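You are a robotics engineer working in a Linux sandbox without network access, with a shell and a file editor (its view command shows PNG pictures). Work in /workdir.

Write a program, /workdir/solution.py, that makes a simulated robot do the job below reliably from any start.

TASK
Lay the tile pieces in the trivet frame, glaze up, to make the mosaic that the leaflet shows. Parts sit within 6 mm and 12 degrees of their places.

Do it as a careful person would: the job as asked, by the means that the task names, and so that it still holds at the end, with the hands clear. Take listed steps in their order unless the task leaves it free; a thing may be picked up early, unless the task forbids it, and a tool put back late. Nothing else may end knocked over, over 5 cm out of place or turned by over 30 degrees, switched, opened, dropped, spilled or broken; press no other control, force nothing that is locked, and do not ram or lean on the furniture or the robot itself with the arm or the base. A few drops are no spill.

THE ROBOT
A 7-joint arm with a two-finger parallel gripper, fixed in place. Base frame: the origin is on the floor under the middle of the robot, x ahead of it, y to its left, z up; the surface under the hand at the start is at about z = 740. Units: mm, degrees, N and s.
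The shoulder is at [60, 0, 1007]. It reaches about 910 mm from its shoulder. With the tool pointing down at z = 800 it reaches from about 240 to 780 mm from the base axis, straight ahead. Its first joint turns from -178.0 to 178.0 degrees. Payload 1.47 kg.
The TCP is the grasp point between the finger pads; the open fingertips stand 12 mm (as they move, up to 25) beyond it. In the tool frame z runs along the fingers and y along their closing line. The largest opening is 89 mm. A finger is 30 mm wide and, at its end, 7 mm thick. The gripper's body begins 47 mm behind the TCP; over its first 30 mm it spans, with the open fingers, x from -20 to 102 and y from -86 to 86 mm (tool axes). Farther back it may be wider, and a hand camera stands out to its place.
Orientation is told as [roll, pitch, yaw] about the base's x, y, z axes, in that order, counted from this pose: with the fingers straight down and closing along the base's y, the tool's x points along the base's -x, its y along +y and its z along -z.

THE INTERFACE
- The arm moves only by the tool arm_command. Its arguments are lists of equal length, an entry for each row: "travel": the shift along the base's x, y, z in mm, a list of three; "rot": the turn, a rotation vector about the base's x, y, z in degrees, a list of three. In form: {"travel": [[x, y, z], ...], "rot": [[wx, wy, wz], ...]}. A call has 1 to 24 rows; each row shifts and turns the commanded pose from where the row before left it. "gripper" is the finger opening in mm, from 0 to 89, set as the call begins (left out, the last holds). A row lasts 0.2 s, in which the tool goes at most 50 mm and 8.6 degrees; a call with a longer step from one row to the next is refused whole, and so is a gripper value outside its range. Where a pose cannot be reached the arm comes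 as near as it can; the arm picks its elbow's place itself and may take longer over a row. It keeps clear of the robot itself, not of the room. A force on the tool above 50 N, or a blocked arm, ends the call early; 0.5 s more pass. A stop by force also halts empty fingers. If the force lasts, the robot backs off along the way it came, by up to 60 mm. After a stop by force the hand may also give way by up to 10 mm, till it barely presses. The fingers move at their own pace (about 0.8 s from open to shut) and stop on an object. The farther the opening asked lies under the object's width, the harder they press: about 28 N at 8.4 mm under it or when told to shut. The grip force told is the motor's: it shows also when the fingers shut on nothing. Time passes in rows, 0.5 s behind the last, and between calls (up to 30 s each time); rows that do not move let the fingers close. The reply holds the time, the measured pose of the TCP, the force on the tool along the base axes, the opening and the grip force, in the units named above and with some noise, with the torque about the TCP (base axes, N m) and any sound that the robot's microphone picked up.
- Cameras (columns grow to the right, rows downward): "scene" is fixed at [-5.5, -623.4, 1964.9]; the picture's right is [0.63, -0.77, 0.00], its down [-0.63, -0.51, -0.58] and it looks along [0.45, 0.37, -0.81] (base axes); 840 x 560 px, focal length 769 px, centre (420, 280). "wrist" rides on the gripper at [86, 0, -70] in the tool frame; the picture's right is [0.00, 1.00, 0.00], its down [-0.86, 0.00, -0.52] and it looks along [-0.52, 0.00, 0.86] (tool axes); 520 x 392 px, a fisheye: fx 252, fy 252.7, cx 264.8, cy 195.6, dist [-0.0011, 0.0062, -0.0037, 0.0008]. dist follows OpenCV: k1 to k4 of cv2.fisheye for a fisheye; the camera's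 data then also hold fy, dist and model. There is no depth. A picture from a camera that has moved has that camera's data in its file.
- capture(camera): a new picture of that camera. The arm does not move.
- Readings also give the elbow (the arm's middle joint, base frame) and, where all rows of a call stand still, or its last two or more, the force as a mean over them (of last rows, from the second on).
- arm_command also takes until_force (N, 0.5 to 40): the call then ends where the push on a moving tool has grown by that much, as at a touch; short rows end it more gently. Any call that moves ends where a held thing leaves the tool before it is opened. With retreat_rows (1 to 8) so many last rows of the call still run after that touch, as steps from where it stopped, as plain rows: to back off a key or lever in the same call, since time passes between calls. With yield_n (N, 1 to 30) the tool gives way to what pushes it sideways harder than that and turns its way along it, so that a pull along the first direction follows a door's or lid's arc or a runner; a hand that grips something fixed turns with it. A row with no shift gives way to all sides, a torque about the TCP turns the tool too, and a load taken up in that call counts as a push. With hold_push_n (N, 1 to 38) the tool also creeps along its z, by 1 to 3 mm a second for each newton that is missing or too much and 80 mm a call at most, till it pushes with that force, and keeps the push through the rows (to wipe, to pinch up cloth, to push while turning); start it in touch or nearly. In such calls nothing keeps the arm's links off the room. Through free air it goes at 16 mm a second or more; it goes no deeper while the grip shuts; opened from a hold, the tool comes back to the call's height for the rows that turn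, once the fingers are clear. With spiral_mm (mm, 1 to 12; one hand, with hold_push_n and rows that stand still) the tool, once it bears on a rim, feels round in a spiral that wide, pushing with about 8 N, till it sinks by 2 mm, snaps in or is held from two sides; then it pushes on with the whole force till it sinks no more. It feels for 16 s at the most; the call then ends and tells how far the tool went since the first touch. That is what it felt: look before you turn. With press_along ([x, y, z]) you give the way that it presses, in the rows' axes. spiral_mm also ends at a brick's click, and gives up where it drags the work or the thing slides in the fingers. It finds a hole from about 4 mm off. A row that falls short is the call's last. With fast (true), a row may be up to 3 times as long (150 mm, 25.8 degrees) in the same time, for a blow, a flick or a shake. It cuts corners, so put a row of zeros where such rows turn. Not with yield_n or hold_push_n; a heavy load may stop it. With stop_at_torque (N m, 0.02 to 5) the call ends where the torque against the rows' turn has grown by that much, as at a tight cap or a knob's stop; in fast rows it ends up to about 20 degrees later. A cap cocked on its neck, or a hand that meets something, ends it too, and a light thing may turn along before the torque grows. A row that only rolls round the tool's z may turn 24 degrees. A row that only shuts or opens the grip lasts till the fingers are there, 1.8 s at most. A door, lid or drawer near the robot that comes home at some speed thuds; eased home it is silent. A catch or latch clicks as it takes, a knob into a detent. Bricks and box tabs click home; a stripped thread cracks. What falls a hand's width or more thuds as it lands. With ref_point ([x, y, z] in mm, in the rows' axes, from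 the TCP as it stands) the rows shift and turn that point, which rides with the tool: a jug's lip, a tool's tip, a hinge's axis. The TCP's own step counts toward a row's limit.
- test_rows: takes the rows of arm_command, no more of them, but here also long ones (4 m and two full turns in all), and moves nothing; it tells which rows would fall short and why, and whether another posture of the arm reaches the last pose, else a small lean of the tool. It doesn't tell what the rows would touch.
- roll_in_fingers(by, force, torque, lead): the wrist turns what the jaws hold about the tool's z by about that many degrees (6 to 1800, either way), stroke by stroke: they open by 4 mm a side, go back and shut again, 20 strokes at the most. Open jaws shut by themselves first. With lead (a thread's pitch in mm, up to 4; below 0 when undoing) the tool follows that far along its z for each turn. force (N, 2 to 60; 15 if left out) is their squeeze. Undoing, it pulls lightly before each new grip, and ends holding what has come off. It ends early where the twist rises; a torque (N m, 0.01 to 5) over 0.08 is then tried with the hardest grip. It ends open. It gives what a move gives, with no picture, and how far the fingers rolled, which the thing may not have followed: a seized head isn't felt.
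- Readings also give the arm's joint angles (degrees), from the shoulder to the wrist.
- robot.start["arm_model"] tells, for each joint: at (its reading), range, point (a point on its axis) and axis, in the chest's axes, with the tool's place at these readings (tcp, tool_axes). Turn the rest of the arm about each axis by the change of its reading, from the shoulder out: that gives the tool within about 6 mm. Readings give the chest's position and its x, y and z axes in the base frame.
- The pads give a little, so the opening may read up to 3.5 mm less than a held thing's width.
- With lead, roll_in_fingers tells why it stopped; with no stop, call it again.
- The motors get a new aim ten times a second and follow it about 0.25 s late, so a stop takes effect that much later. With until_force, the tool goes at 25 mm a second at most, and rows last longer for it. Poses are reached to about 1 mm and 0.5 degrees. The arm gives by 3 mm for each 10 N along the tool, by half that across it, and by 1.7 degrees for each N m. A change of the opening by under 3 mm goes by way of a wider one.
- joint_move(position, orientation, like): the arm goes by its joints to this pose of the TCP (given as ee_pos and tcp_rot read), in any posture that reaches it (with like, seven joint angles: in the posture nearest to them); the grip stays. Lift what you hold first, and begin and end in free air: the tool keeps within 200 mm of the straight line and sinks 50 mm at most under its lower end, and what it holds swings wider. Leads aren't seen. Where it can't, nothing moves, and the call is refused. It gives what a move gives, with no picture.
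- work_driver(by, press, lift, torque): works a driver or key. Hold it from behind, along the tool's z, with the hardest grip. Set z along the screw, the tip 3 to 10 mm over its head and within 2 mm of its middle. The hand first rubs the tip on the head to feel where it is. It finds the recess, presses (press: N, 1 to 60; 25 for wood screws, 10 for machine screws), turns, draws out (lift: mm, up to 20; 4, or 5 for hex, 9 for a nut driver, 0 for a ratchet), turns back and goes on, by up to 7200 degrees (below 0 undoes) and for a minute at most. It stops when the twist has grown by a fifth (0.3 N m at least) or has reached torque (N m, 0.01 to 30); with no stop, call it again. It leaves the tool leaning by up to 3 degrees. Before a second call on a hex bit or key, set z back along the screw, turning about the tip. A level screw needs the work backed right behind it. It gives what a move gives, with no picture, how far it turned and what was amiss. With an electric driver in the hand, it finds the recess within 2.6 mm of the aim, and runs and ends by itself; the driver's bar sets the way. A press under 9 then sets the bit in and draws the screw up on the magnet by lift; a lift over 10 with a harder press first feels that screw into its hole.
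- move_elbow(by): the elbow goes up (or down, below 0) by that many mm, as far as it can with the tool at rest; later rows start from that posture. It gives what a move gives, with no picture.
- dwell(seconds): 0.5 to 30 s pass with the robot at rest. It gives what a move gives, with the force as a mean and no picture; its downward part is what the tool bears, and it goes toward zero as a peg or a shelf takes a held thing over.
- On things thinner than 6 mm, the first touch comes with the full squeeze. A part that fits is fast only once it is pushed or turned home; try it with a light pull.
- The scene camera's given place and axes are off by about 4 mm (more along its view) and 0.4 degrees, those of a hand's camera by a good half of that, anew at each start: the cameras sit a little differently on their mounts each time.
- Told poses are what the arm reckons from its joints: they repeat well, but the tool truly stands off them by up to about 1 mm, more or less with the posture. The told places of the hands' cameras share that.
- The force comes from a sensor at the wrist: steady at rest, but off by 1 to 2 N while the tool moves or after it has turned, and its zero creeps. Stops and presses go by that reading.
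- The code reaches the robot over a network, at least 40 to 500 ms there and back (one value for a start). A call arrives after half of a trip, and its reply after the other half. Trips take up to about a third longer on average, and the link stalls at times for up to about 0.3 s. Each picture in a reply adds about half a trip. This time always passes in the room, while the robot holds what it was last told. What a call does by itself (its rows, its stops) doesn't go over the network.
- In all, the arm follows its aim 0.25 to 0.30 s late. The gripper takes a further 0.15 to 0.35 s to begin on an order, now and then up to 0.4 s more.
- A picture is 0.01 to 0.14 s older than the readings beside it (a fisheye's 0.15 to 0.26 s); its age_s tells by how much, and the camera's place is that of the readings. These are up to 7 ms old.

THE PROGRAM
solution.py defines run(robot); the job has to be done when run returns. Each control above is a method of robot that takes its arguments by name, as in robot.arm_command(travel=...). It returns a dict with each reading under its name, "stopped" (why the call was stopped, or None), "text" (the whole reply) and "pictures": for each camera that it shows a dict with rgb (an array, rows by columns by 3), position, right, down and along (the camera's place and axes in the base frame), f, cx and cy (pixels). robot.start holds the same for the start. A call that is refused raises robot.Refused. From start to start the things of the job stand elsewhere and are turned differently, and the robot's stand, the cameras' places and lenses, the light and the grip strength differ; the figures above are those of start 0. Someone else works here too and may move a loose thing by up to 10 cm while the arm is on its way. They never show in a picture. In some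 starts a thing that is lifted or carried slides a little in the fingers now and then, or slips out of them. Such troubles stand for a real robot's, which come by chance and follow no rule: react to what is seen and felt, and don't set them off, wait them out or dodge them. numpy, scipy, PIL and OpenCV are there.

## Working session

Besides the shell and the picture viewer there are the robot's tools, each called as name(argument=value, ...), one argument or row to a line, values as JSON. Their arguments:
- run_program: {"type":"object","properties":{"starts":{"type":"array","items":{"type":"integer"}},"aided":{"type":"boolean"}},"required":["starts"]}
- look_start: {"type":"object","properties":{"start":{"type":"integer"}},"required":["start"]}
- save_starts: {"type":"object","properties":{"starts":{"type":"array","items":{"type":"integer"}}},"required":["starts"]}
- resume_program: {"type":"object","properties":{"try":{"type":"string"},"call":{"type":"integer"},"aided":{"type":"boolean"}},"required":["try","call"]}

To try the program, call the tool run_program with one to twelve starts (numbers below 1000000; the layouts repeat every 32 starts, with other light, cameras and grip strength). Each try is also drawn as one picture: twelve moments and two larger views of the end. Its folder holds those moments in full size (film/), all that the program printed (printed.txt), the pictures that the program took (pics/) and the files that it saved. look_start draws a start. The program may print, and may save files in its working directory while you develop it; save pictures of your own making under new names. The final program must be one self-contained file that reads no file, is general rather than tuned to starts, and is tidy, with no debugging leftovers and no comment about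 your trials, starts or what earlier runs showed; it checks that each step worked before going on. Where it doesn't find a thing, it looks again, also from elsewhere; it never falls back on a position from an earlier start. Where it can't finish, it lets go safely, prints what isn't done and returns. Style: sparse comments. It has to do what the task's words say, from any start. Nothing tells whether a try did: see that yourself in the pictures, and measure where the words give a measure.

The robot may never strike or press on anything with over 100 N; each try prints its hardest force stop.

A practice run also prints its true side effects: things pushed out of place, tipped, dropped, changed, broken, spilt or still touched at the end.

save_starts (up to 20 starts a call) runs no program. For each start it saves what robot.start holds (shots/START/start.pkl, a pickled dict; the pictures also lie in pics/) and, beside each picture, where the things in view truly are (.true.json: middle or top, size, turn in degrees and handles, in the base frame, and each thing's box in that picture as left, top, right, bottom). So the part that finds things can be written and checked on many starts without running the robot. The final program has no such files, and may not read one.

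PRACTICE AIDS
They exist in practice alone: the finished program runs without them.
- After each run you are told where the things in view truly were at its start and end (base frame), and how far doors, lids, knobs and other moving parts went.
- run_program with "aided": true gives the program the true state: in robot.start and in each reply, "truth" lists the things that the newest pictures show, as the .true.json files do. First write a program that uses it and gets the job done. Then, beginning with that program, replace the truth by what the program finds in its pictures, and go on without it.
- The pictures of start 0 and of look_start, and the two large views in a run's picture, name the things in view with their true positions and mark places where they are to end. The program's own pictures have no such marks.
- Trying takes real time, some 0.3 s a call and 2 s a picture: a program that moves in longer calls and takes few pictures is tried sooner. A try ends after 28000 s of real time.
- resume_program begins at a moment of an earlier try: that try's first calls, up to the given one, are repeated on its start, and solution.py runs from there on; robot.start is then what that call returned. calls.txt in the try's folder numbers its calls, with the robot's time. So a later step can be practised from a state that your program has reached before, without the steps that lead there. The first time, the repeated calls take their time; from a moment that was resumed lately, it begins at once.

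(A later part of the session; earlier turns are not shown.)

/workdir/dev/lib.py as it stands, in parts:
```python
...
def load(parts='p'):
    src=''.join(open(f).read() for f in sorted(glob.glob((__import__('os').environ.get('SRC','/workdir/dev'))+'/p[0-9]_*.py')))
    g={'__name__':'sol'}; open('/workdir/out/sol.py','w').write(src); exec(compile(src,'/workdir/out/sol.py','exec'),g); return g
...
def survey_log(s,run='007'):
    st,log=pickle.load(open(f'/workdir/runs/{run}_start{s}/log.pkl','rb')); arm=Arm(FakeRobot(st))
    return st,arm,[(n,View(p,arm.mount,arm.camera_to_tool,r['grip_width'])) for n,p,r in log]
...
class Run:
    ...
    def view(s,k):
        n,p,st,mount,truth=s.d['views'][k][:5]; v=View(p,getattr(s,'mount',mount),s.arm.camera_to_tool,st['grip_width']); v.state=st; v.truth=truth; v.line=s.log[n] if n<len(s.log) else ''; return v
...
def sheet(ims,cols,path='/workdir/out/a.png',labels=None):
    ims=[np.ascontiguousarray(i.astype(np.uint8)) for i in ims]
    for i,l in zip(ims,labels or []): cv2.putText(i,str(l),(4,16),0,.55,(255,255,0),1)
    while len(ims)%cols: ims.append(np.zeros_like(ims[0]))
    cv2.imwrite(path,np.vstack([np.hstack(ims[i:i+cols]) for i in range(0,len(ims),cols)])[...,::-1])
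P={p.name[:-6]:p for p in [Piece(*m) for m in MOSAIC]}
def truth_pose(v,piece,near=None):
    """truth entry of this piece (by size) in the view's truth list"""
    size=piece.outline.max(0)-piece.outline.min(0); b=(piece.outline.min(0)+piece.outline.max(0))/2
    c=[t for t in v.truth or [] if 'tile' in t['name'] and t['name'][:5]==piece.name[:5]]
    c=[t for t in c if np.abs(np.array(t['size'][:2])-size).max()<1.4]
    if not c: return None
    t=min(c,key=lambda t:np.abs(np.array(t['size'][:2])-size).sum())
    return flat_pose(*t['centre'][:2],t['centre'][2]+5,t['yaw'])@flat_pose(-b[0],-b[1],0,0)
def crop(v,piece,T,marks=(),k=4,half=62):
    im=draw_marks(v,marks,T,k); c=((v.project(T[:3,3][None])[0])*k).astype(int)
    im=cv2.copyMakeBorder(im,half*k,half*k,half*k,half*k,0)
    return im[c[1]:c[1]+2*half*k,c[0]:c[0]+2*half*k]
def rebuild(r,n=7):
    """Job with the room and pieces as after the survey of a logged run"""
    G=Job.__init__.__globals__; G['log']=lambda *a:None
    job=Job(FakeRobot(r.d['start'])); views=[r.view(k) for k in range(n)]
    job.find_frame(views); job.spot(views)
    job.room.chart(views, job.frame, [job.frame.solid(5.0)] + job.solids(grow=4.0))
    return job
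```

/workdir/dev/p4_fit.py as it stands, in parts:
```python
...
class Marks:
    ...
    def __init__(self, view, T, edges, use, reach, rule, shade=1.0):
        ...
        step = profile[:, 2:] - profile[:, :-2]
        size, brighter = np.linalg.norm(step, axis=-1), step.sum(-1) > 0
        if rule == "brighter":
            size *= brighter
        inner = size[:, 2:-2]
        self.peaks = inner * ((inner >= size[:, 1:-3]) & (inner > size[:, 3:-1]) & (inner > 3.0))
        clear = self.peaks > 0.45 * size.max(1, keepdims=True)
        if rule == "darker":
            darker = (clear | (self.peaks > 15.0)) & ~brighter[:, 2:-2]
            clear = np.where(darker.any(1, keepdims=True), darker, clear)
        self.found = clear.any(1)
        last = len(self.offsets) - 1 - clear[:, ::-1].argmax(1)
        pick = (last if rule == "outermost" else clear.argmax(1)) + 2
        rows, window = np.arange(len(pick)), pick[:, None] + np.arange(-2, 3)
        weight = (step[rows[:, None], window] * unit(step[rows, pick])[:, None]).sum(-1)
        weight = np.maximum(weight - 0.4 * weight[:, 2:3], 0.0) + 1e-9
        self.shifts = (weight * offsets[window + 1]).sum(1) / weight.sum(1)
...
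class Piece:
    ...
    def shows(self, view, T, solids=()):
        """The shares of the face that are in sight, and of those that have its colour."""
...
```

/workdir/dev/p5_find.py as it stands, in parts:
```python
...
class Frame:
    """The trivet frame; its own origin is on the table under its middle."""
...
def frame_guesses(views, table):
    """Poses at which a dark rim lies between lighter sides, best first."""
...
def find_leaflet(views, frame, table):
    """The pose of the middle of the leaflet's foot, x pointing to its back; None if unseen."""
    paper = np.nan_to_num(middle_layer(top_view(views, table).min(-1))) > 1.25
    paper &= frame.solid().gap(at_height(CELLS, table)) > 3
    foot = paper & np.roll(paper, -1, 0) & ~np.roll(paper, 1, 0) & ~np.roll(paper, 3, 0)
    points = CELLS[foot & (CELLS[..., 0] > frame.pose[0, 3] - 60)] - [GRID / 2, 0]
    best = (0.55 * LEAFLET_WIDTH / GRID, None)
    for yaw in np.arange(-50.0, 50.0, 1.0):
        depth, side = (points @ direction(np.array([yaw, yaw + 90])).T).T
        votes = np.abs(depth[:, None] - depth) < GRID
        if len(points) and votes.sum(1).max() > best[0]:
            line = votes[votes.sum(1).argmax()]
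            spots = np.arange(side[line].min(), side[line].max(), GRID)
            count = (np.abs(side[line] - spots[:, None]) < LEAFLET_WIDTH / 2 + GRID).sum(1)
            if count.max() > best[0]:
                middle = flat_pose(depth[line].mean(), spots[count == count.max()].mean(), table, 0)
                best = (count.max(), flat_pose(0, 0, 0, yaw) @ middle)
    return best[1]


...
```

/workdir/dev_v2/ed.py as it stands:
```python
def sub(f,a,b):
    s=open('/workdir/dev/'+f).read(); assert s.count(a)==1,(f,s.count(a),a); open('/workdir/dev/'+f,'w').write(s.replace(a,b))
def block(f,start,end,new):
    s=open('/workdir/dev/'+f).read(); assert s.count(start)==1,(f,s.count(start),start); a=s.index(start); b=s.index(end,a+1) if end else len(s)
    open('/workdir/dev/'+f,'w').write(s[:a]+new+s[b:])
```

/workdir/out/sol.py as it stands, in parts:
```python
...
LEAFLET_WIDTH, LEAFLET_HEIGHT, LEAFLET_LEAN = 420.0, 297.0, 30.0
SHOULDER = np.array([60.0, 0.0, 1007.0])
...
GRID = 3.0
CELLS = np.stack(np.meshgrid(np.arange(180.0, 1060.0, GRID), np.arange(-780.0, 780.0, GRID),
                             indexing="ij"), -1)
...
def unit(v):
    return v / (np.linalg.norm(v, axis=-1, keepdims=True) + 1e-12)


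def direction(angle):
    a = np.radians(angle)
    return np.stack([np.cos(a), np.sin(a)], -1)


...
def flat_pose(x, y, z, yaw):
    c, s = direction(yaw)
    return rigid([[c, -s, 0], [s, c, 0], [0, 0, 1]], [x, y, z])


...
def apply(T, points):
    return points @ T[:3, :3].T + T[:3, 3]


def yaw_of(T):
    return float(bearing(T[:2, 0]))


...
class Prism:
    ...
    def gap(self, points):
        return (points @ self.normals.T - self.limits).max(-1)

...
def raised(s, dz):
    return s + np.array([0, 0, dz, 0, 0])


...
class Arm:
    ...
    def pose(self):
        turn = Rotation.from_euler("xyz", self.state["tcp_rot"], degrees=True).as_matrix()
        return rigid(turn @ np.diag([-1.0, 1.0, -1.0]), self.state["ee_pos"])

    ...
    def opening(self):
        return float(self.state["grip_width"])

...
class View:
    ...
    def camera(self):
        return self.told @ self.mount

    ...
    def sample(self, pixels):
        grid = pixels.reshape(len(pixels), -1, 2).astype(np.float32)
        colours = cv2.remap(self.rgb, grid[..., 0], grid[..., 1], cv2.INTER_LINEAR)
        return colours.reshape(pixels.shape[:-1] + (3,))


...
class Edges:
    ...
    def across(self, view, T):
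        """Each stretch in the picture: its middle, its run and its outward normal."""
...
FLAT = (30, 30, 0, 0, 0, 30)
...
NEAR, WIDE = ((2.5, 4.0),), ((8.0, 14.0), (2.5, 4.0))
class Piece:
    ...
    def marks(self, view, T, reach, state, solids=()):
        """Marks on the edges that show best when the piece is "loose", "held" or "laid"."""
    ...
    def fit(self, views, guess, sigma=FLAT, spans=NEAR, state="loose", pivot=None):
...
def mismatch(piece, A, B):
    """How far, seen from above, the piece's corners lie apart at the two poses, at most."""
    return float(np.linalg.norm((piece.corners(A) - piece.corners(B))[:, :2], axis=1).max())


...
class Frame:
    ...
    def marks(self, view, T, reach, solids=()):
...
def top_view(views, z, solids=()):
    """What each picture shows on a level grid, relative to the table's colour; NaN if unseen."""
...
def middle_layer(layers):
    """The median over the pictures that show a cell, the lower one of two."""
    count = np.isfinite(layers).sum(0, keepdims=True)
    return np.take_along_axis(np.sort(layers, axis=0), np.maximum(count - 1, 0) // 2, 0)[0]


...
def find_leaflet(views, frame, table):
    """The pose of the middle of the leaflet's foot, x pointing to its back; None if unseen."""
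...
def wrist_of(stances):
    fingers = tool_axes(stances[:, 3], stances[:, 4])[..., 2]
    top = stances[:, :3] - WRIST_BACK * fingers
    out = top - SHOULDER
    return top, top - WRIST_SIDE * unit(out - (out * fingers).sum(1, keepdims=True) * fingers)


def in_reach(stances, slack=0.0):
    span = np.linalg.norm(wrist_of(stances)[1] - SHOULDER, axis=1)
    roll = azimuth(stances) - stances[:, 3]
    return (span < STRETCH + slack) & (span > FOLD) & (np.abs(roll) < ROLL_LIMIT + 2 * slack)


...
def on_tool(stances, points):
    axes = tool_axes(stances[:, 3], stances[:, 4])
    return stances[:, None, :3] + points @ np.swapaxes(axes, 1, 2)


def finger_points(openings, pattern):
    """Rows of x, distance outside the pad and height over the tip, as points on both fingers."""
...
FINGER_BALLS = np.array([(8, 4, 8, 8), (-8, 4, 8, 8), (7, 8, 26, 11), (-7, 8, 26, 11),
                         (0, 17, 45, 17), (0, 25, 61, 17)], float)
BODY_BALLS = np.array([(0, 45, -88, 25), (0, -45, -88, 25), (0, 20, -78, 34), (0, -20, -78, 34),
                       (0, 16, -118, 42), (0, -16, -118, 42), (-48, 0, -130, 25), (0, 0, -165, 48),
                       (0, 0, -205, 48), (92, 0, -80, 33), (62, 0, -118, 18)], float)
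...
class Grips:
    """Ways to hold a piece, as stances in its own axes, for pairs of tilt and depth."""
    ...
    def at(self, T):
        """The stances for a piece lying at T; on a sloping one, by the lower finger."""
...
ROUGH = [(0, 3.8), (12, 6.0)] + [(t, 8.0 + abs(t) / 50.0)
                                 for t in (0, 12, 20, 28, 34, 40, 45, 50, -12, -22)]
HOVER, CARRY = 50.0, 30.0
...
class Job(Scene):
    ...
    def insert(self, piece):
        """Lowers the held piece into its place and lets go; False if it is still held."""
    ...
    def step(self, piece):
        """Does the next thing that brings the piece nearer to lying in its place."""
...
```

```bash
cd /workdir && cat > /tmp/f.py <<'E'
import sys; sys.path.insert(0,'dev')
from lib import *
np.set_printoptions(precision=1,suppress=True,linewidth=160)
r=Run('010_start13'); job=rebuild(r)
p=[p for p in job.pieces if p.name.startswith('small teal')][0]
print(p.pose[:3,3],yaw_of(p.pose))
g=Grips(p,ROUGH,True); s=g.at(p.pose)
ok=in_reach(s)&in_reach(raised(s,HOVER))
room=job.room
def parts(st,opening):
    st=st[None]
    local=np.concatenate([finger_points([opening],FINGER_BALLS),BODY_BALLS[None,:,:3]],1)
    top,wrist=wrist_of(st); fore=wrist+90*unit(SHOULDER+[0,0,100]-wrist)
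    pts=np.concatenate([on_tool(st,local),np.stack([top,wrist,fore],1)],1)[0]
    radii=np.r_[FINGER_BALLS[:,3],FINGER_BALLS[:,3],BODY_BALLS[:,3],52,58,55]
    h=pts[:,2]-room.table
    a=np.where(radii>12,h,200)-radii
    b=room.leaflet.gap(pts)-radii
    cell=np.clip(np.rint((pts[:,:2]-CELLS[0,0])/GRID).astype(int),0,np.array(CELLS.shape[:2])-1)
    c=[np.hypot(np.minimum(d[cell[:,0],cell[:,1]],500),np.maximum(h-t,0))-radii for d,t in zip(room.levels,(40,190))]
    return [(round(x.min(),1),int(x.argmin())) for x in (a,b,*c)]
for k in np.flatnonzero(ok):
    print(s[k],round(g.opening[k]),round(g.flaw[k],1),parts(s[k],g.opening[k]),parts(raised(s[k],50),g.opening[k])[1])
print(room.leaflet.normals, room.leaflet.limits)
E
python /tmp/f.py; cat shots/13/pics/000_scene.true.json | python -c "
import json,sys
for t in json.load(sys.stdin)['things']:
    if 'tile' not in t['name']: print(t)"
```

```text
[855.9 327.6 750. ] -99.21758153812412
[832.9 326.4 769.2  20.8  34. ] 63 17.1 [(np.float64(32.6), 4), (np.float64(-16.9), 6), (np.float64(64.2), 5), (np.float64(60.9), 5)] (np.float64(8.1), 6)
[829.8 327.2 769.   10.8  40. ] 60 14.8 [(np.float64(30.3), 4), (np.float64(-9.9), 6), (np.float64(61.0), 5), (np.float64(56.0), 13)] (np.float64(15.1), 6)
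[831.3 325.8 768.8  20.8  40. ] 63 17.1 [(np.float64(30.7), 4), (np.float64(-15.5), 6), (np.float64(62.2), 5), (np.float64(59.7), 5)] (np.float64(9.5), 6)
[835.2 324.4 768.6  30.8  40. ] 67 19.1 [(np.float64(31.2), 4), (np.float64(-22.9), 6), (np.float64(69.9), 5), (np.float64(67.5), 5)] (np.float64(2.1), 6)
[849.3 327.3 768.9   5.8  45. ] 56 14.1 [(np.float64(28.2), 4), (np.float64(-24.7), 6), (np.float64(68.7), 13), (np.float64(53.5), 13)] (np.float64(0.3), 6)
[828.4 327.  768.4  10.8  45. ] 60 14.8 [(np.float64(28.3), 4), (np.float64(-8.6), 6), (np.float64(58.6), 5), (np.float64(54.8), 13)] (np.float64(16.4), 6)
[830.  325.3 768.3  20.8  45. ] 63 17.1 [(np.float64(28.7), 4), (np.float64(-14.2), 6), (np.float64(60.4), 5), (np.float64(58.5), 5)] (np.float64(10.8), 6)
[834.  323.6 768.1  30.8  45. ] 67 19.1 [(np.float64(29.2), 4), (np.float64(-21.7), 6), (np.float64(68.7), 5), (np.float64(66.9), 5)] (np.float64(3.3), 6)
[847.9 327.2 768.1   5.8  50. ] 56 14.1 [(np.float64(26.0), 4), (np.float64(-23.5), 6), (np.float64(64.3), 13), (np.float64(52.3), 13)] (np.float64(1.5), 6)
[837.9 328.2 768.   -9.4  50. ] 55 3.2 [(np.float64(25.7), 4), (np.float64(-7.8), 6), (np.float64(50.6), 13), (np.float64(21.2), 23)] (np.float64(17.2), 6)
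[837.9 328.2 768.   -9.2  50. ] 55 3.2 [(np.float64(25.7), 4), (np.float64(-7.9), 6), (np.float64(50.6), 13), (np.float64(21.2), 23)] (np.float64(17.1), 6)
[847.9 327.2 768.1   0.8  50. ] 55 12.4 [(np.float64(25.9), 4), (np.float64(-21.3), 6), (np.float64(59.7), 13), (np.float64(46.9), 13)] (np.float64(3.7), 6)
[827.1 326.7 767.7  10.8  50. ] 60 14.8 [(np.float64(26.1), 4), (np.float64(-7.4), 6), (np.float64(56.1), 5), (np.float64(54.9), 5)] (np.float64(17.6), 6)
[828.8 324.8 767.6  20.8  50. ] 63 17.1 [(np.float64(26.4), 4), (np.float64(-13.1), 6), (np.float64(62.1), 5), (np.float64(60.9), 5)] (np.float64(11.9), 6)
[832.9 323.  767.4  30.8  50. ] 67 19.1 [(np.float64(26.9), 4), (np.float64(-20.6), 6), (np.float64(69.9), 5), (np.float64(68.7), 5)] (np.float64(4.4), 6)
[[-0.  -0.  -1. ]
 [ 1.  -0.   0. ]
 [ 0.   0.   1. ]
 [-0.9  0.   0.5]
 [-0.  -1.   0. ]
 [ 0.   1.  -0. ]] [-740.  1037.5  997.2 -348.    87.5  332.5]
{'name': 'trivet frame', 'centre': [628.0, 64.0, 749.0], 'size': [196.0, 156.0, 17.0], 'yaw': -92.0, 'tilt': 0, 'foot_top_z': [740.0, 757.0], 'box': [377, 251, 530, 355]}
{'name': 'knurled valve nut', 'centre': [515.0, 475.0, 747.0], 'size': [34.0, 34.0, 15.0], 'yaw': -90.0, 'tilt': 0, 'foot_top_z': [740.0, 755.0], 'box': [272, 193, 291, 209]}
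```

View /workdir/shots/13/pics/000_scene.png

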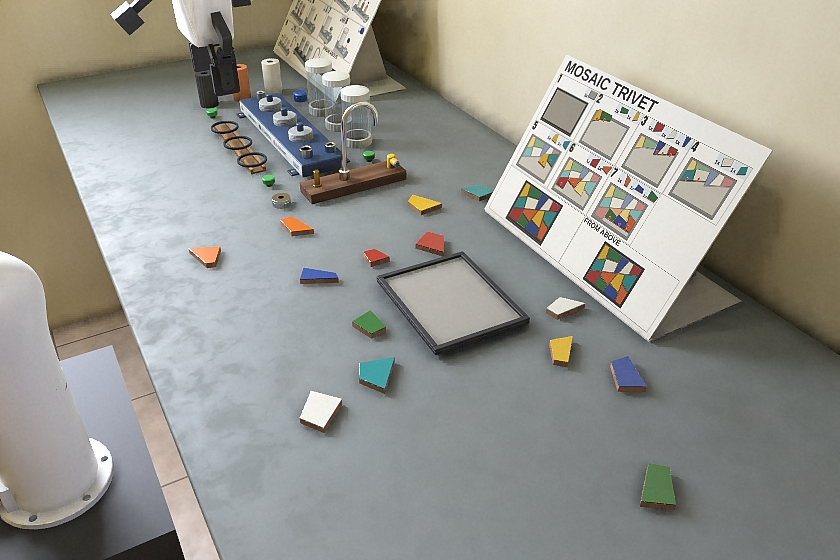

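```bash
cd /workdir && cat > /tmp/f.py <<'E'
import sys; sys.path.insert(0,'dev')
from lib import *
np.set_printoptions(precision=1,suppress=True,linewidth=160)
c=json.load(open('shots/13/pics/000_scene.json')); print(c.keys())
def pl(u,v,z=740):
    d=np.array(c['along'])+np.array(c['right'])*(u-c['cx'])/c['f']+np.array(c['down'])*(v-c['cy'])/c['f']; p=np.array(c['position']); return p+d*(z-p[2])/d[2]
print(pl(486,211),pl(651,341),pl(741,300),pl(477,190,750))
r=Run('010_start13'); job=rebuild(r); views=[r.view(k) for k in range(7)]
print(find_leaflet(views,job.frame,740))
L=top_view(views,740); m=np.nan_to_num(middle_layer(L.min(-1)))
im=np.nan_to_num(np.stack([middle_layer(L[...,i]) for i in range(3)],-1))*130
im2=im.copy(); im2[m>1.25]=(255,0,255)
sheet([cv2.resize(np.clip(i,0,255)[::-1,::-1],None,fx=2,fy=2) for i in (im,im2)],1)
E
python /tmp/f.py
```

```text
dict_keys(['position', 'right', 'down', 'along', 'f', 'cx', 'cy', 'age_s'])
[828.  271.4 740. ] [ 829.2 -145.9  740. ] [1016.7 -142.   740. ] [846.5 330.5 750. ]
[[  1.   0.   0. 831.]
 [ -0.   1.   0. 108.]
 [  0.   0.   1. 740.]
 [  0.   0.   0.   1.]]
```

View /workdir/out/a.png

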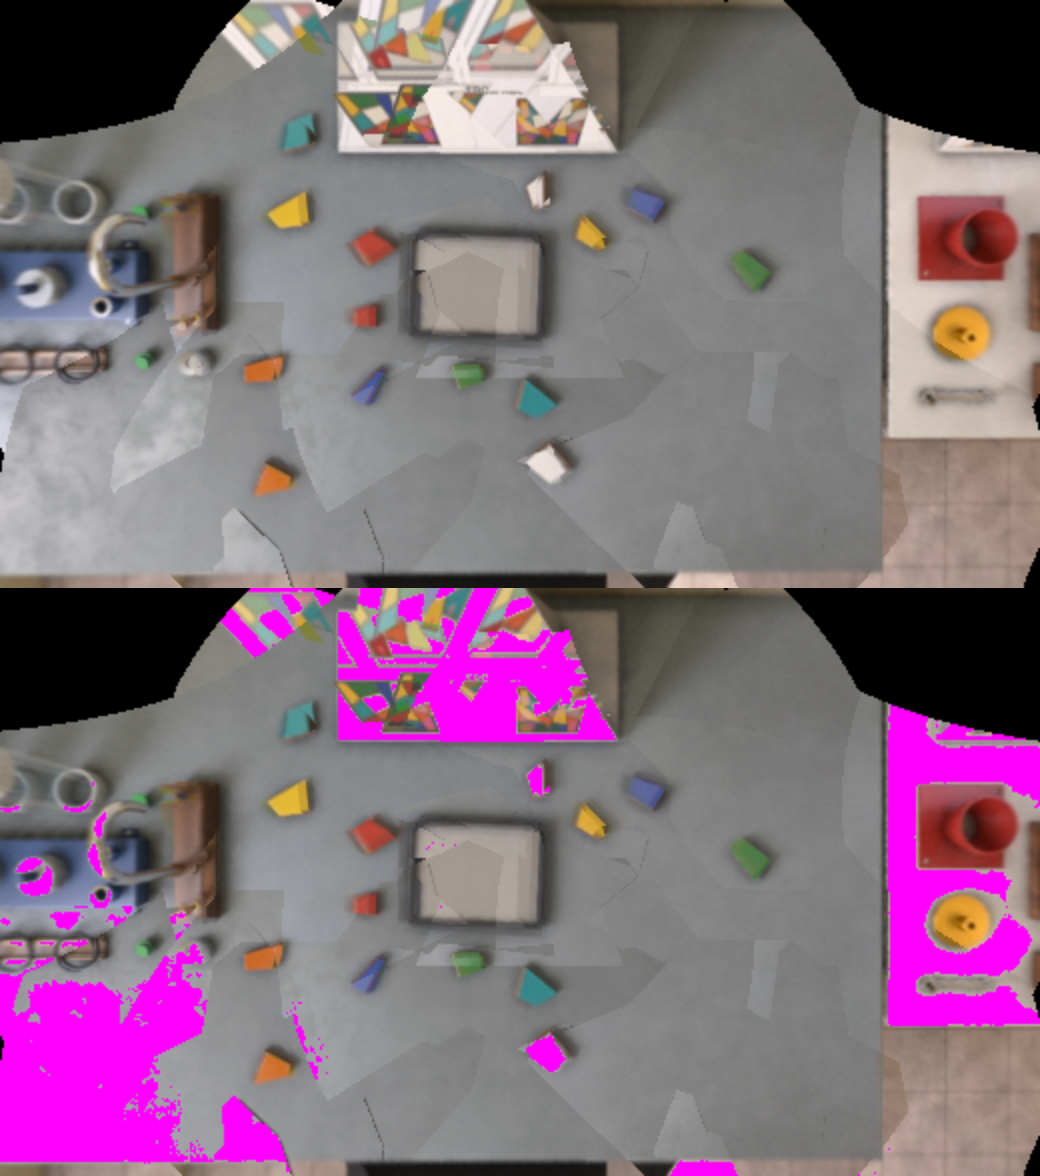

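```bash
cd /workdir && ls runs | tr '\n' ' ' && python - <<'E'
import sys; sys.path.insert(0,'dev')
from ed import *
sub('dev/p5_find.py','votes = np.abs(depth[:, None] - depth) < GRID','votes = np.abs(depth[:, None] - depth) < 1.4 * GRID')
E
cat dev/ed.py; cat /tmp/s.py
```

```text
002_start1 004_start0 005_start1 005_start7 005_start9 006_start0 007_start11 007_start13 007_start6 007_start7 007_start8 008_start9 009_start9 010_start13 010_start9 def sub(f,a,b):
    s=open('/workdir/dev/'+f).read(); assert s.count(a)==1,(f,s.count(a),a); open('/workdir/dev/'+f,'w').write(s.replace(a,b))
def block(f,start,end,new):
    s=open('/workdir/dev/'+f).read(); assert s.count(start)==1,(f,s.count(start),start); a=s.index(start); b=s.index(end,a+1) if end else len(s)
    open('/workdir/dev/'+f,'w').write(s[:a]+new+s[b:])
import sys,time; sys.path.insert(0,'/workdir/dev')
from lib import *
pieces=[Piece(*m) for m in MOSAIC]
for s in (6,8,13,7,11):
    st,arm,V=survey_log(s); tt=true_tiles(s,pieces); views=[v for n,v in V]
    fr=Frame(); fr.pose=frame_guesses(views[:6],740.)[0]; calibrate(views,fr,arm.mount)
    t0=time.time(); o=[]; wrong=[]
    for p in pieces:
        fits=[f for v in views[:6] for f in sightings(v,p,750.)]
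        ok=[f for f in fits if mismatch(p,f.pose,tt[p.name])<4]
        wrong+=['%s %.2f %.0f'%(p.name,f.merit,mismatch(p,f.pose,tt[p.name])) for f in fits if f not in ok]
        o.append('%d:%.2f'%(len(ok),max([f.merit for f in ok]+[0])))
    print(s,*o,'%.1fs'%(time.time()-t0),wrong)Traceback (most recent call last):
  File "<stdin>", line 3, in <module>
  File "/workdir/dev/ed.py", line 2, in sub
    s=open('/workdir/dev/'+f).read(); assert s.count(a)==1,(f,s.count(a),a); open('/workdir/dev/'+f,'w').write(s.replace(a,b))
      ~~~~^^^^^^^^^^^^^^^^^^^
FileNotFoundError: [Errno 2] No such file or directory: '/workdir/dev/dev/p5_find.py'
```

```bash
cd /workdir && python - <<'E'
import sys; sys.path.insert(0,'dev')
from ed import *
sub('p5_find.py','votes = np.abs(depth[:, None] - depth) < GRID','votes = np.abs(depth[:, None] - depth) < 1.4 * GRID')
E
cat > /tmp/f.py <<'E'
import sys; sys.path.insert(0,'dev')
from lib import *
np.set_printoptions(precision=1,suppress=True,linewidth=160)
ims=[]
def show(s,views,fr):
    foot=find_leaflet(views,fr,740.); print(s,foot[:2,3],yaw_of(foot))
    c=json.load(open(f'shots/{s}/pics/000_scene.json')); im=cv2.imread(f'shots/{s}/pics/000_scene.png')[...,::-1].copy()
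    up=LEAFLET_HEIGHT*direction(60.)
    pts=apply(foot,np.array([(0,-210,0),(0,210,0),(up[0],210,up[1]),(up[0],-210,up[1])]))-c['position']
    uv=np.stack([pts@c['right'],pts@c['down']],1)/(pts@c['along'])[:,None]*c['f']+[c['cx'],c['cy']]
    cv2.polylines(im,[uv.astype(np.int32)],True,(255,0,255),1); ims.append(im[:420,280:])
for s in (6,8,13,7,11):
    st,arm,V=survey_log(s); views=[v for n,v in V][:6]
    fr=Frame(); fr.pose=frame_guesses(views,740.)[0]; show(s,views,fr)
for n,s in (('010_start13',13),('010_start9',9)):
    r=Run(n); job=rebuild(r); show(s,[r.view(k) for k in range(7)],job.frame)
sheet(ims,3)
E
python /tmp/f.py
```

```text
6 [879.4  13.5] 0.0
8 [824.7  68.7] 2.0
13 [832.4  61.5] -1.0
7 [832.5 -37.5] -1.0
11 [821.9  70.1] 3.0000000000000004
13 [831.6  66. ] 0.0
9 [831.7  67.5] 0.0
```

View /workdir/out/a.png

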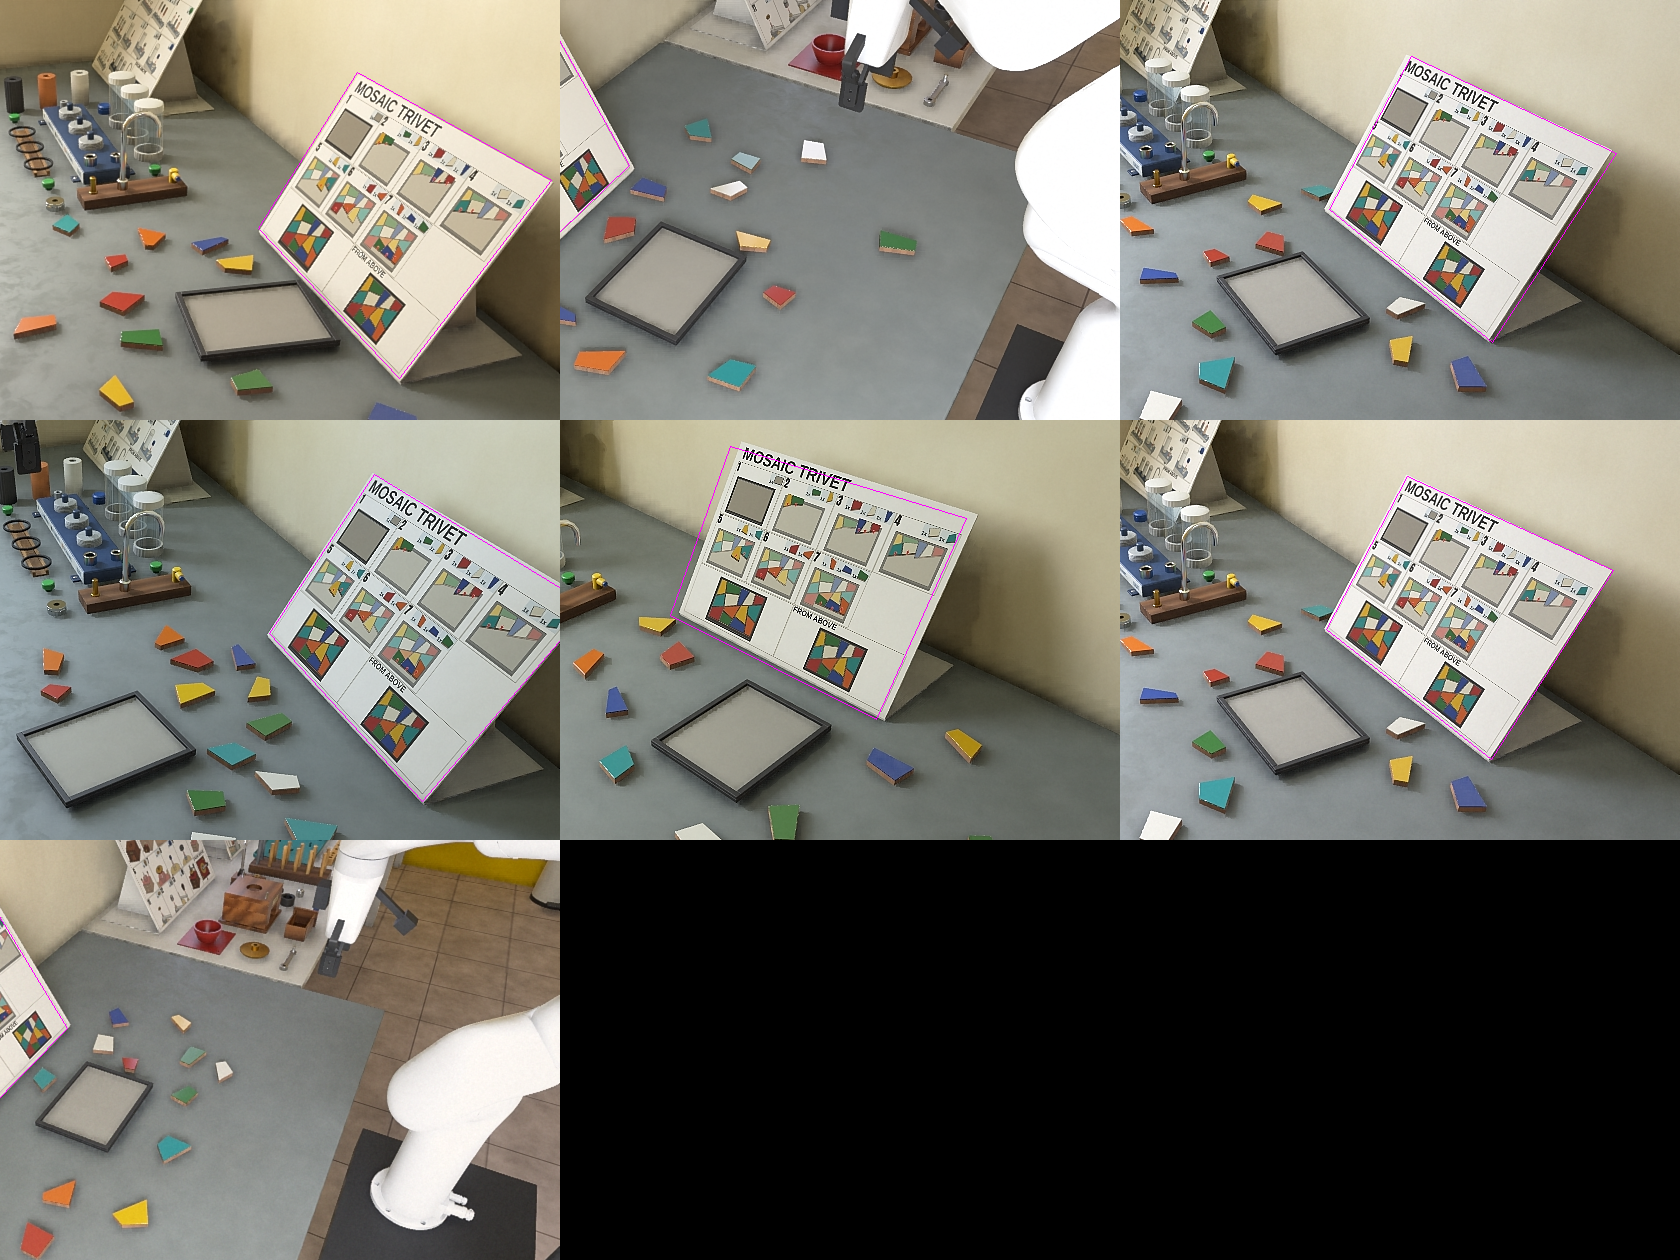

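```bash
cd /workdir && python - <<'E'
import sys; sys.path.insert(0,'dev')
from ed import *
block('p5_find.py','    best = (0.55 * LEAFLET_WIDTH / GRID, None)','def calibrate','''    if len(points) < 10:
        return None
    lines = []
    for yaw in np.arange(-50.0, 50.0, 1.0):
        depth, side = (points @ direction(np.array([yaw, yaw + 90])).T).T
        votes = np.abs(depth[:, None] - depth) < 1.4 * GRID
        line = votes[votes.sum(1).argmax()]
        spans = line & (np.abs(side - side[line, None] - LEAFLET_WIDTH / 2)
                        < LEAFLET_WIDTH / 2 + GRID)
        lines.append(points[spans[spans.sum(1).argmax()]])
    x, y = max(lines, key=len).T
    if len(x) < 0.55 * LEAFLET_WIDTH / GRID:
        return None
    slant, offset = np.polyfit(y, x, 1)
    middle = (y.min() + y.max()) / 2
    return flat_pose(offset + slant * middle, middle, table, -np.degrees(np.arctan(slant)))


''')
E
python /tmp/f.py; grep -n 'small green' -A3 runs/010_start13/log.txt | grep -v '  frame\|there\|  grip\|  over\|gaps' | tail -60 | cut -c1-170
```

```text
6 [879.4  13.5] 0.5776866610125204
8 [824.7  69. ] 1.4288339028443935
13 [832.5  63. ] -0.00025602475323495947
7 [832.5 -36. ] -0.03409440649132188
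11 [821.9  70.5] 2.8894066073649833
13 [831.4  64.5] -0.10883842109436498
9 [831.4  66. ] -0.1481406048431153
325:small green piece 455.40
327-    #view 97
328-  hover [499.74 73.54 769.21 17.25 0.00] 44.92 True 0.12 fit 0.97 True [0.90 0.03]
--
342:  seat small green piece 0.98 drift [-0.26 1.29] 1.04 free 0.02 0.44 off 2.24
343-    #view 102
344-    #view 103
--
359:  seat small green piece 0.68 drift [1.46 0.24] 2.82 free 0.19 -0.11 off 4.15
360:small green piece 486.60
361-    #view 104
362-    #view 105
--
365:  seat small green piece 0.82 drift [-0.10 -0.22] -0.12 free 0.03 5.08 off 2.17
366-    #view 106
367-    #view 107
--
382:  seat small green piece 0.71 drift [0.43 0.30] 2.42 free 0.11 -0.23 off 3.50
383:small green piece 497.30
384-    #view 108
385-    #view 109
--
388:  seat small green piece 0.82 drift [-0.01 -0.12] 0.01 free 0.06 1.09 off 2.14
389-    #view 110
390-    #view 111
--
405:  seat small green piece 0.70 drift [2.16 0.18] 2.45 free 0.12 3.12 off 4.23
406:small green piece 508.00
407-    #view 112
408-    #view 113
--
411:  seat small green piece 0.86 drift [0.31 0.06] -0.07 free 0.05 1.07 off 2.07
```

```bash
cd /workdir && cat > /tmp/g.py <<'E'
import sys; sys.path.insert(0,'dev')
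from lib import *
np.set_printoptions(precision=1,suppress=True,linewidth=160)
r=Run('010_start13'); p=P['small green']; ims=[]; lab=[]
T=r.d['frame']@r.d['seats'][p.name]
for k in range(100,108):
    v=r.view(k); tp=truth_pose(v,p); 
    f=p.fit([v],T,FLAT,NEAR,'laid')
    print(k,v.camera[:3,3]-T[:3,3],round(f.score,2),f.tried,mismatch(p,f.pose,T), tp is not None and mismatch(p,f.pose,tp))
    ims.append(crop(v,p,f.pose,f.marks,4,50)); lab.append(k)
sheet(ims,4,labels=lab)
E
python /tmp/g.py
```

```text
100 [ 82.9  -6.3 122. ] 0.93 28 0.612423284408639 0.6122972833705616
101 [ 36.8 -71.2 128.1] 1.0 28 0.3041787794745294 0.38463900481204133
102 [111.9 -90.4 179.6] 0.93 28 0.8036274520948182 0.820115613383769
103 [100.7  53.4 179.4] 0.68 28 2.4705378237267603 2.1953867741583535
104 [ 61.8 -60.  170.2] 1.0 28 0.502817650971667 0.501254016333043
105 [ 45.1  75.2 170.4] 0.79 28 2.6057875461647892 2.6489455359419924
106 [110.7 -90.5 180.1] 0.93 28 1.4432153534045338 1.1551330396513881
107 [101.9  52.7 179.4] 0.68 28 2.223091218040761 1.9328159419164606
```

View /workdir/out/a.png

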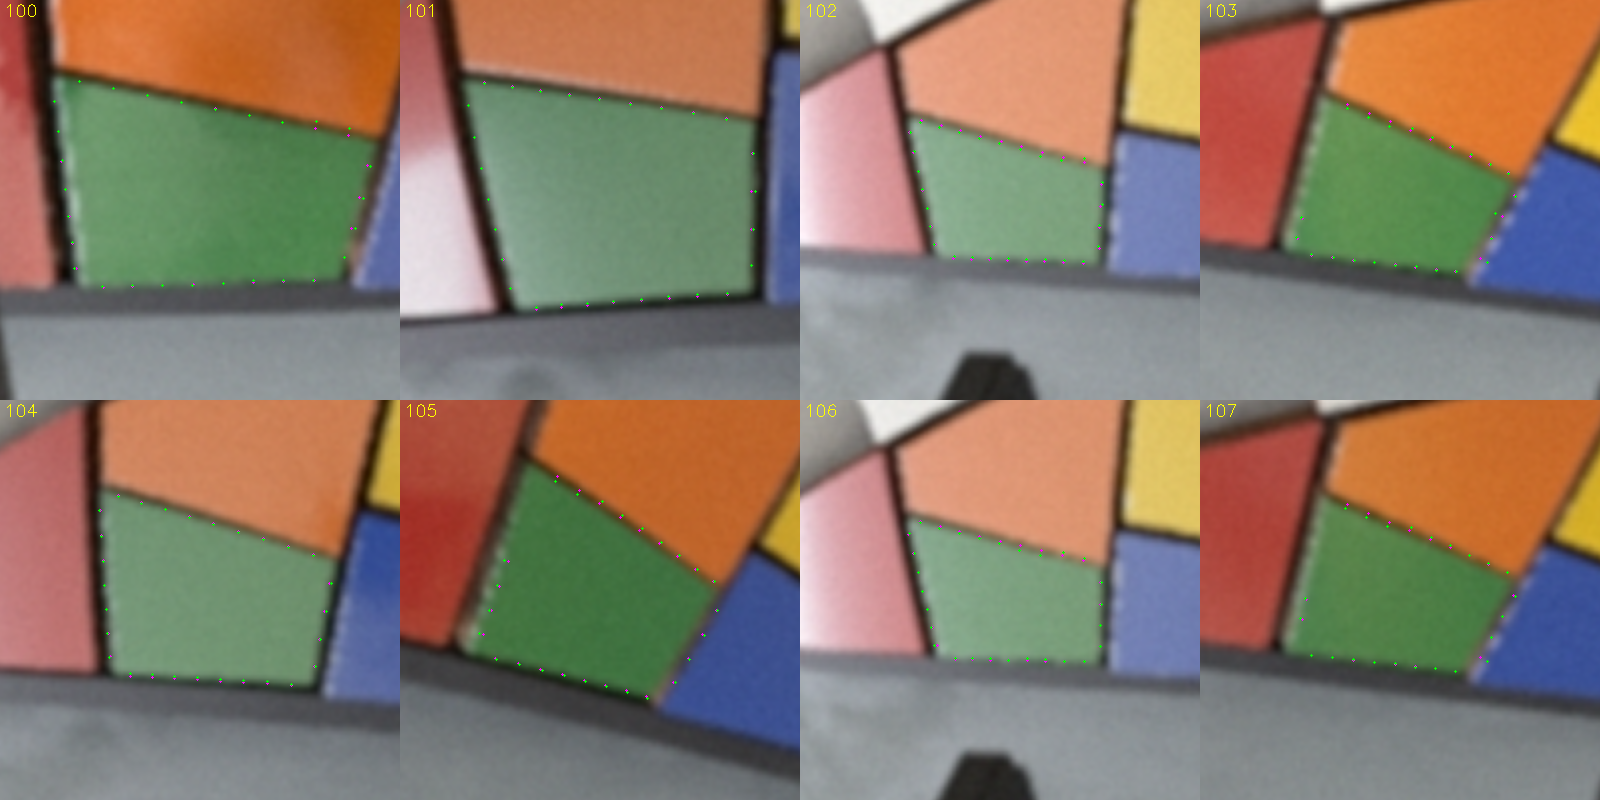

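```bash
cd /workdir && cat > /tmp/h.py <<'E'
import sys; sys.path.insert(0,'/workdir/dev')
from lib import *
out=[]
for n in ('010_start13','009_start9','008_start9'):
    r=Run(n); F=r.d['frame']
    for k in range(10,len(r),2):
        v=r.view(k)
        if v.state['grip_width']<80: continue
        for name,p in P.items():
            tp=truth_pose(v,p)
            if tp is None or abs(tp[2,3]-762)>0.7 or mismatch(p,tp,F@p.place)>5: continue
            if p.shows(v,tp)[0]<0.95: continue
            tp[2,3]=F[2,3]+22
            f=p.fit([v],tp,FLAT,NEAR,'laid'); out.append((name,f.score,mismatch(p,f.pose,tp)))
s=np.array([o[1] for o in out]); e=np.array([o[2] for o in out])
print(len(out),'score pct',np.percentile(s,[1,5,25,50]).round(2),'err pct',np.percentile(e,[50,90,97,100]).round(2))
print({n:(round(min(o[1] for o in out if o[0]==n),2),round(max(o[2] for o in out if o[0]==n),1)) for n in P if any(o[0]==n for o in out)})
E
python /tmp/h.py; python - <<'E'
import sys; sys.path.insert(0,'dev')
from ed import *
sub('p4_fit.py','darker = (clear | (self.peaks > 15.0)) & ~brighter[:, 2:-2]','darker = (clear | (self.peaks > 15.0)) & (step.min(-1) < -0.35 * size)[:, 2:-2]')
E
python /tmp/h.py
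```

```text
672 score pct [0.81 0.88 1.   1.  ] err pct [1.   2.01 2.85 4.51]
{'large green': (0.69, 1.6), 'small yellow': (0.89, 2.1), 'small red': (0.77, 2.0), 'small white': (1.0, 2.4), 'small blue': (0.77, 4.5), 'large white': (1.0, 2.1), 'small teal': (0.81, 3.4), 'large yellow': (0.82, 4.0), 'large teal': (0.94, 1.5), 'large red': (0.82, 2.2), 'large orange': (0.84, 1.9), 'small orange': (0.78, 2.2), 'large blue': (0.82, 2.2), 'small green': (0.86, 1.5)}
672 score pct [0.81 0.89 1.   1.  ] err pct [0.99 1.98 2.85 4.6 ]
{'large green': (0.69, 1.6), 'small yellow': (0.89, 2.1), 'small red': (0.77, 2.0), 'small white': (1.0, 2.4), 'small blue': (0.77, 4.6), 'large white': (1.0, 2.1), 'small teal': (0.81, 3.4), 'large yellow': (0.82, 4.0), 'large teal': (0.94, 1.5), 'large red': (0.82, 1.8), 'large orange': (0.84, 1.9), 'small orange': (0.78, 2.2), 'large blue': (0.82, 2.2), 'small green': (0.89, 1.5)}
```

```bash
cd /workdir && sed -i 's/range(10,len(r),2)/range(11,len(r),2)/' /tmp/h.py && python /tmp/h.py; python /tmp/g.py; sed -i 's/(step.min(-1) < -0.35 \* size)\[:, 2:-2\]/~brighter[:, 2:-2]/' dev/p4_fit.py; python /tmp/h.py;  sed -i 's/(self.peaks > 15.0)) & ~brighter\[:, 2:-2\]/(self.peaks > 15.0)) \& (step.min(-1) < -0.35 * size)[:, 2:-2]/' dev/p4_fit.py; grep -n 'darker = ' dev/p4_fit.py
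```

```text
559 score pct [0.74 0.85 1.   1.  ] err pct [0.89 1.47 1.9  3.64]
{'large green': (0.81, 3.0), 'small yellow': (1.0, 1.7), 'small red': (0.82, 2.0), 'small white': (1.0, 1.0), 'small blue': (0.8, 2.6), 'large white': (1.0, 1.9), 'small teal': (0.97, 1.7), 'large yellow': (0.82, 3.6), 'large teal': (0.97, 1.5), 'large red': (0.85, 1.8), 'large orange': (0.84, 2.2), 'small orange': (0.75, 1.8), 'large blue': (0.67, 2.4), 'small green': (0.68, 2.5)}
100 [ 82.9  -6.3 122. ] 0.93 28 0.612423284408639 0.6122972833705616
101 [ 36.8 -71.2 128.1] 1.0 28 0.3041787794745294 0.38463900481204133
102 [111.9 -90.4 179.6] 0.93 28 0.8036274520948182 0.820115613383769
103 [100.7  53.4 179.4] 0.68 28 2.4705378237267603 2.1953867741583535
104 [ 61.8 -60.  170.2] 1.0 28 0.502817650971667 0.501254016333043
105 [ 45.1  75.2 170.4] 0.79 28 2.6057875461647892 2.6489455359419924
106 [110.7 -90.5 180.1] 0.93 28 1.4432153534045338 1.1551330396513881
107 [101.9  52.7 179.4] 0.68 28 2.223091218040761 1.9328159419164606
559 score pct [0.73 0.85 1.   1.  ] err pct [0.89 1.47 1.9  3.64]
{'large green': (0.81, 3.0), 'small yellow': (1.0, 1.7), 'small red': (0.82, 2.0), 'small white': (1.0, 1.0), 'small blue': (0.8, 2.6), 'large white': (1.0, 1.9), 'small teal': (0.97, 1.7), 'large yellow': (0.82, 3.6), 'large teal': (0.97, 1.5), 'large red': (0.85, 1.8), 'large orange': (0.84, 2.2), 'small orange': (0.75, 1.8), 'large blue': (0.67, 2.4), 'small green': (0.68, 2.5)}
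65:            darker = (clear | (self.peaks > 15.0)) & (step.min(-1) < -0.35 * size)[:, 2:-2]
```

```bash
cd /workdir && cat > /tmp/g2.py <<'E'
import sys; sys.path.insert(0,'dev')
from lib import *
np.set_printoptions(precision=0,suppress=True,linewidth=200)
r=Run('010_start13'); p=P['small green']
for k in (103,105):
    v=r.view(k); T=truth_pose(v,p); T[2,3]=r.d['frame'][2,3]+22
    c,a,n=p.top.across(v,T); m=p.marks(v,T,3,'laid')[0]
    print(np.round(m.shifts,1).tolist())
    for i in (3,9,10,16,24):
        pr=v.sample((c[i]+n[i]*np.arange(-4,6)[:,None])[None])[0]
        print(i,' | '.join('%3d %3d %3d'%tuple(q) for q in pr))
E
python /tmp/g2.py
```

```text
[-1.1, -0.5, -0.6, -0.6, -0.5, -0.7, -0.6, -0.7, 1.5, 1.8, 2.0, -0.4, 1.1, 1.5, 1.6, 1.6, 2.1, 2.0, -0.1, 0.0, -0.0, 0.9, 1.0, 1.1, 1.1, 1.0, 1.1, 1.1]
3  92 143  80 |  93 141  81 |  91 135  82 |  83 116  75 |  69  90  65 |  62  73  61 |  66  69  68 |  70  69  71 |  70  70  72 |  74  75  77
9  80 137  74 |  81 135  75 |  86 132  76 |  92 124  78 | 101 116  86 | 115 116 108 | 129 127 143 | 131 136 178 | 106 119 179 |  80  98 170
10  77 134  71 |  78 133  72 |  79 128  71 |  80 117  69 |  84 103  72 |  88  93  84 | 101 100 117 | 106 111 151 |  93 107 164 |  77  97 166
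16  89 140  77 |  89 139  77 |  92 138  77 |  95 131  73 |  99 112  58 | 117  95  43 | 159 101  45 | 198 118  52 | 221 126  54 | 225 125  51
24  89 137  80 |  90 137  83 |  99 138  89 | 107 132  92 | 106 115  85 |  94  89  69 |  79  60  45 |  83  45  34 | 113  53  42 | 153  69  59
[-0.5, -0.3, -0.4, -0.2, -0.2, -0.1, -0.1, -0.0, 2.5, 3.0, 3.0, 3.0, 1.4, 1.4, 1.5, 1.9, 2.0, 2.0, 2.2, 0.3, 0.3, -0.0, 0.4, 0.5, 0.5, 0.9, 0.5, 2.4]
3  66 116  65 |  68 116  67 |  67 112  65 |  60  95  57 |  44  67  41 |  32  43  29 |  40  42  37 |  53  53  51 |  59  58  59 |  60  60  61
9  65 115  65 |  66 114  66 |  68 111  65 |  70 102  64 |  70  87  61 |  69  73  65 |  65  66  80 |  61  68 103 |  61  74 124 |  58  76 136
10  62 111  62 |  62 111  62 |  66 109  63 |  70 102  62 |  73  90  62 |  72  76  66 |  69  68  80 |  63  66 101 |  60  72 123 |  58  76 135
16  65 113  64 |  64 112  63 |  64 110  62 |  69 104  59 |  76  86  45 |  95  74  33 | 133  81  35 | 171  95  42 | 187 100  43 | 190  99  42
24  68 115  65 |  72 115  70 |  84 118  81 |  88 111  83 |  84  93  72 |  79  74  59 |  79  61  50 |  82  53  42 |  96  48  37 | 119  49  37
```

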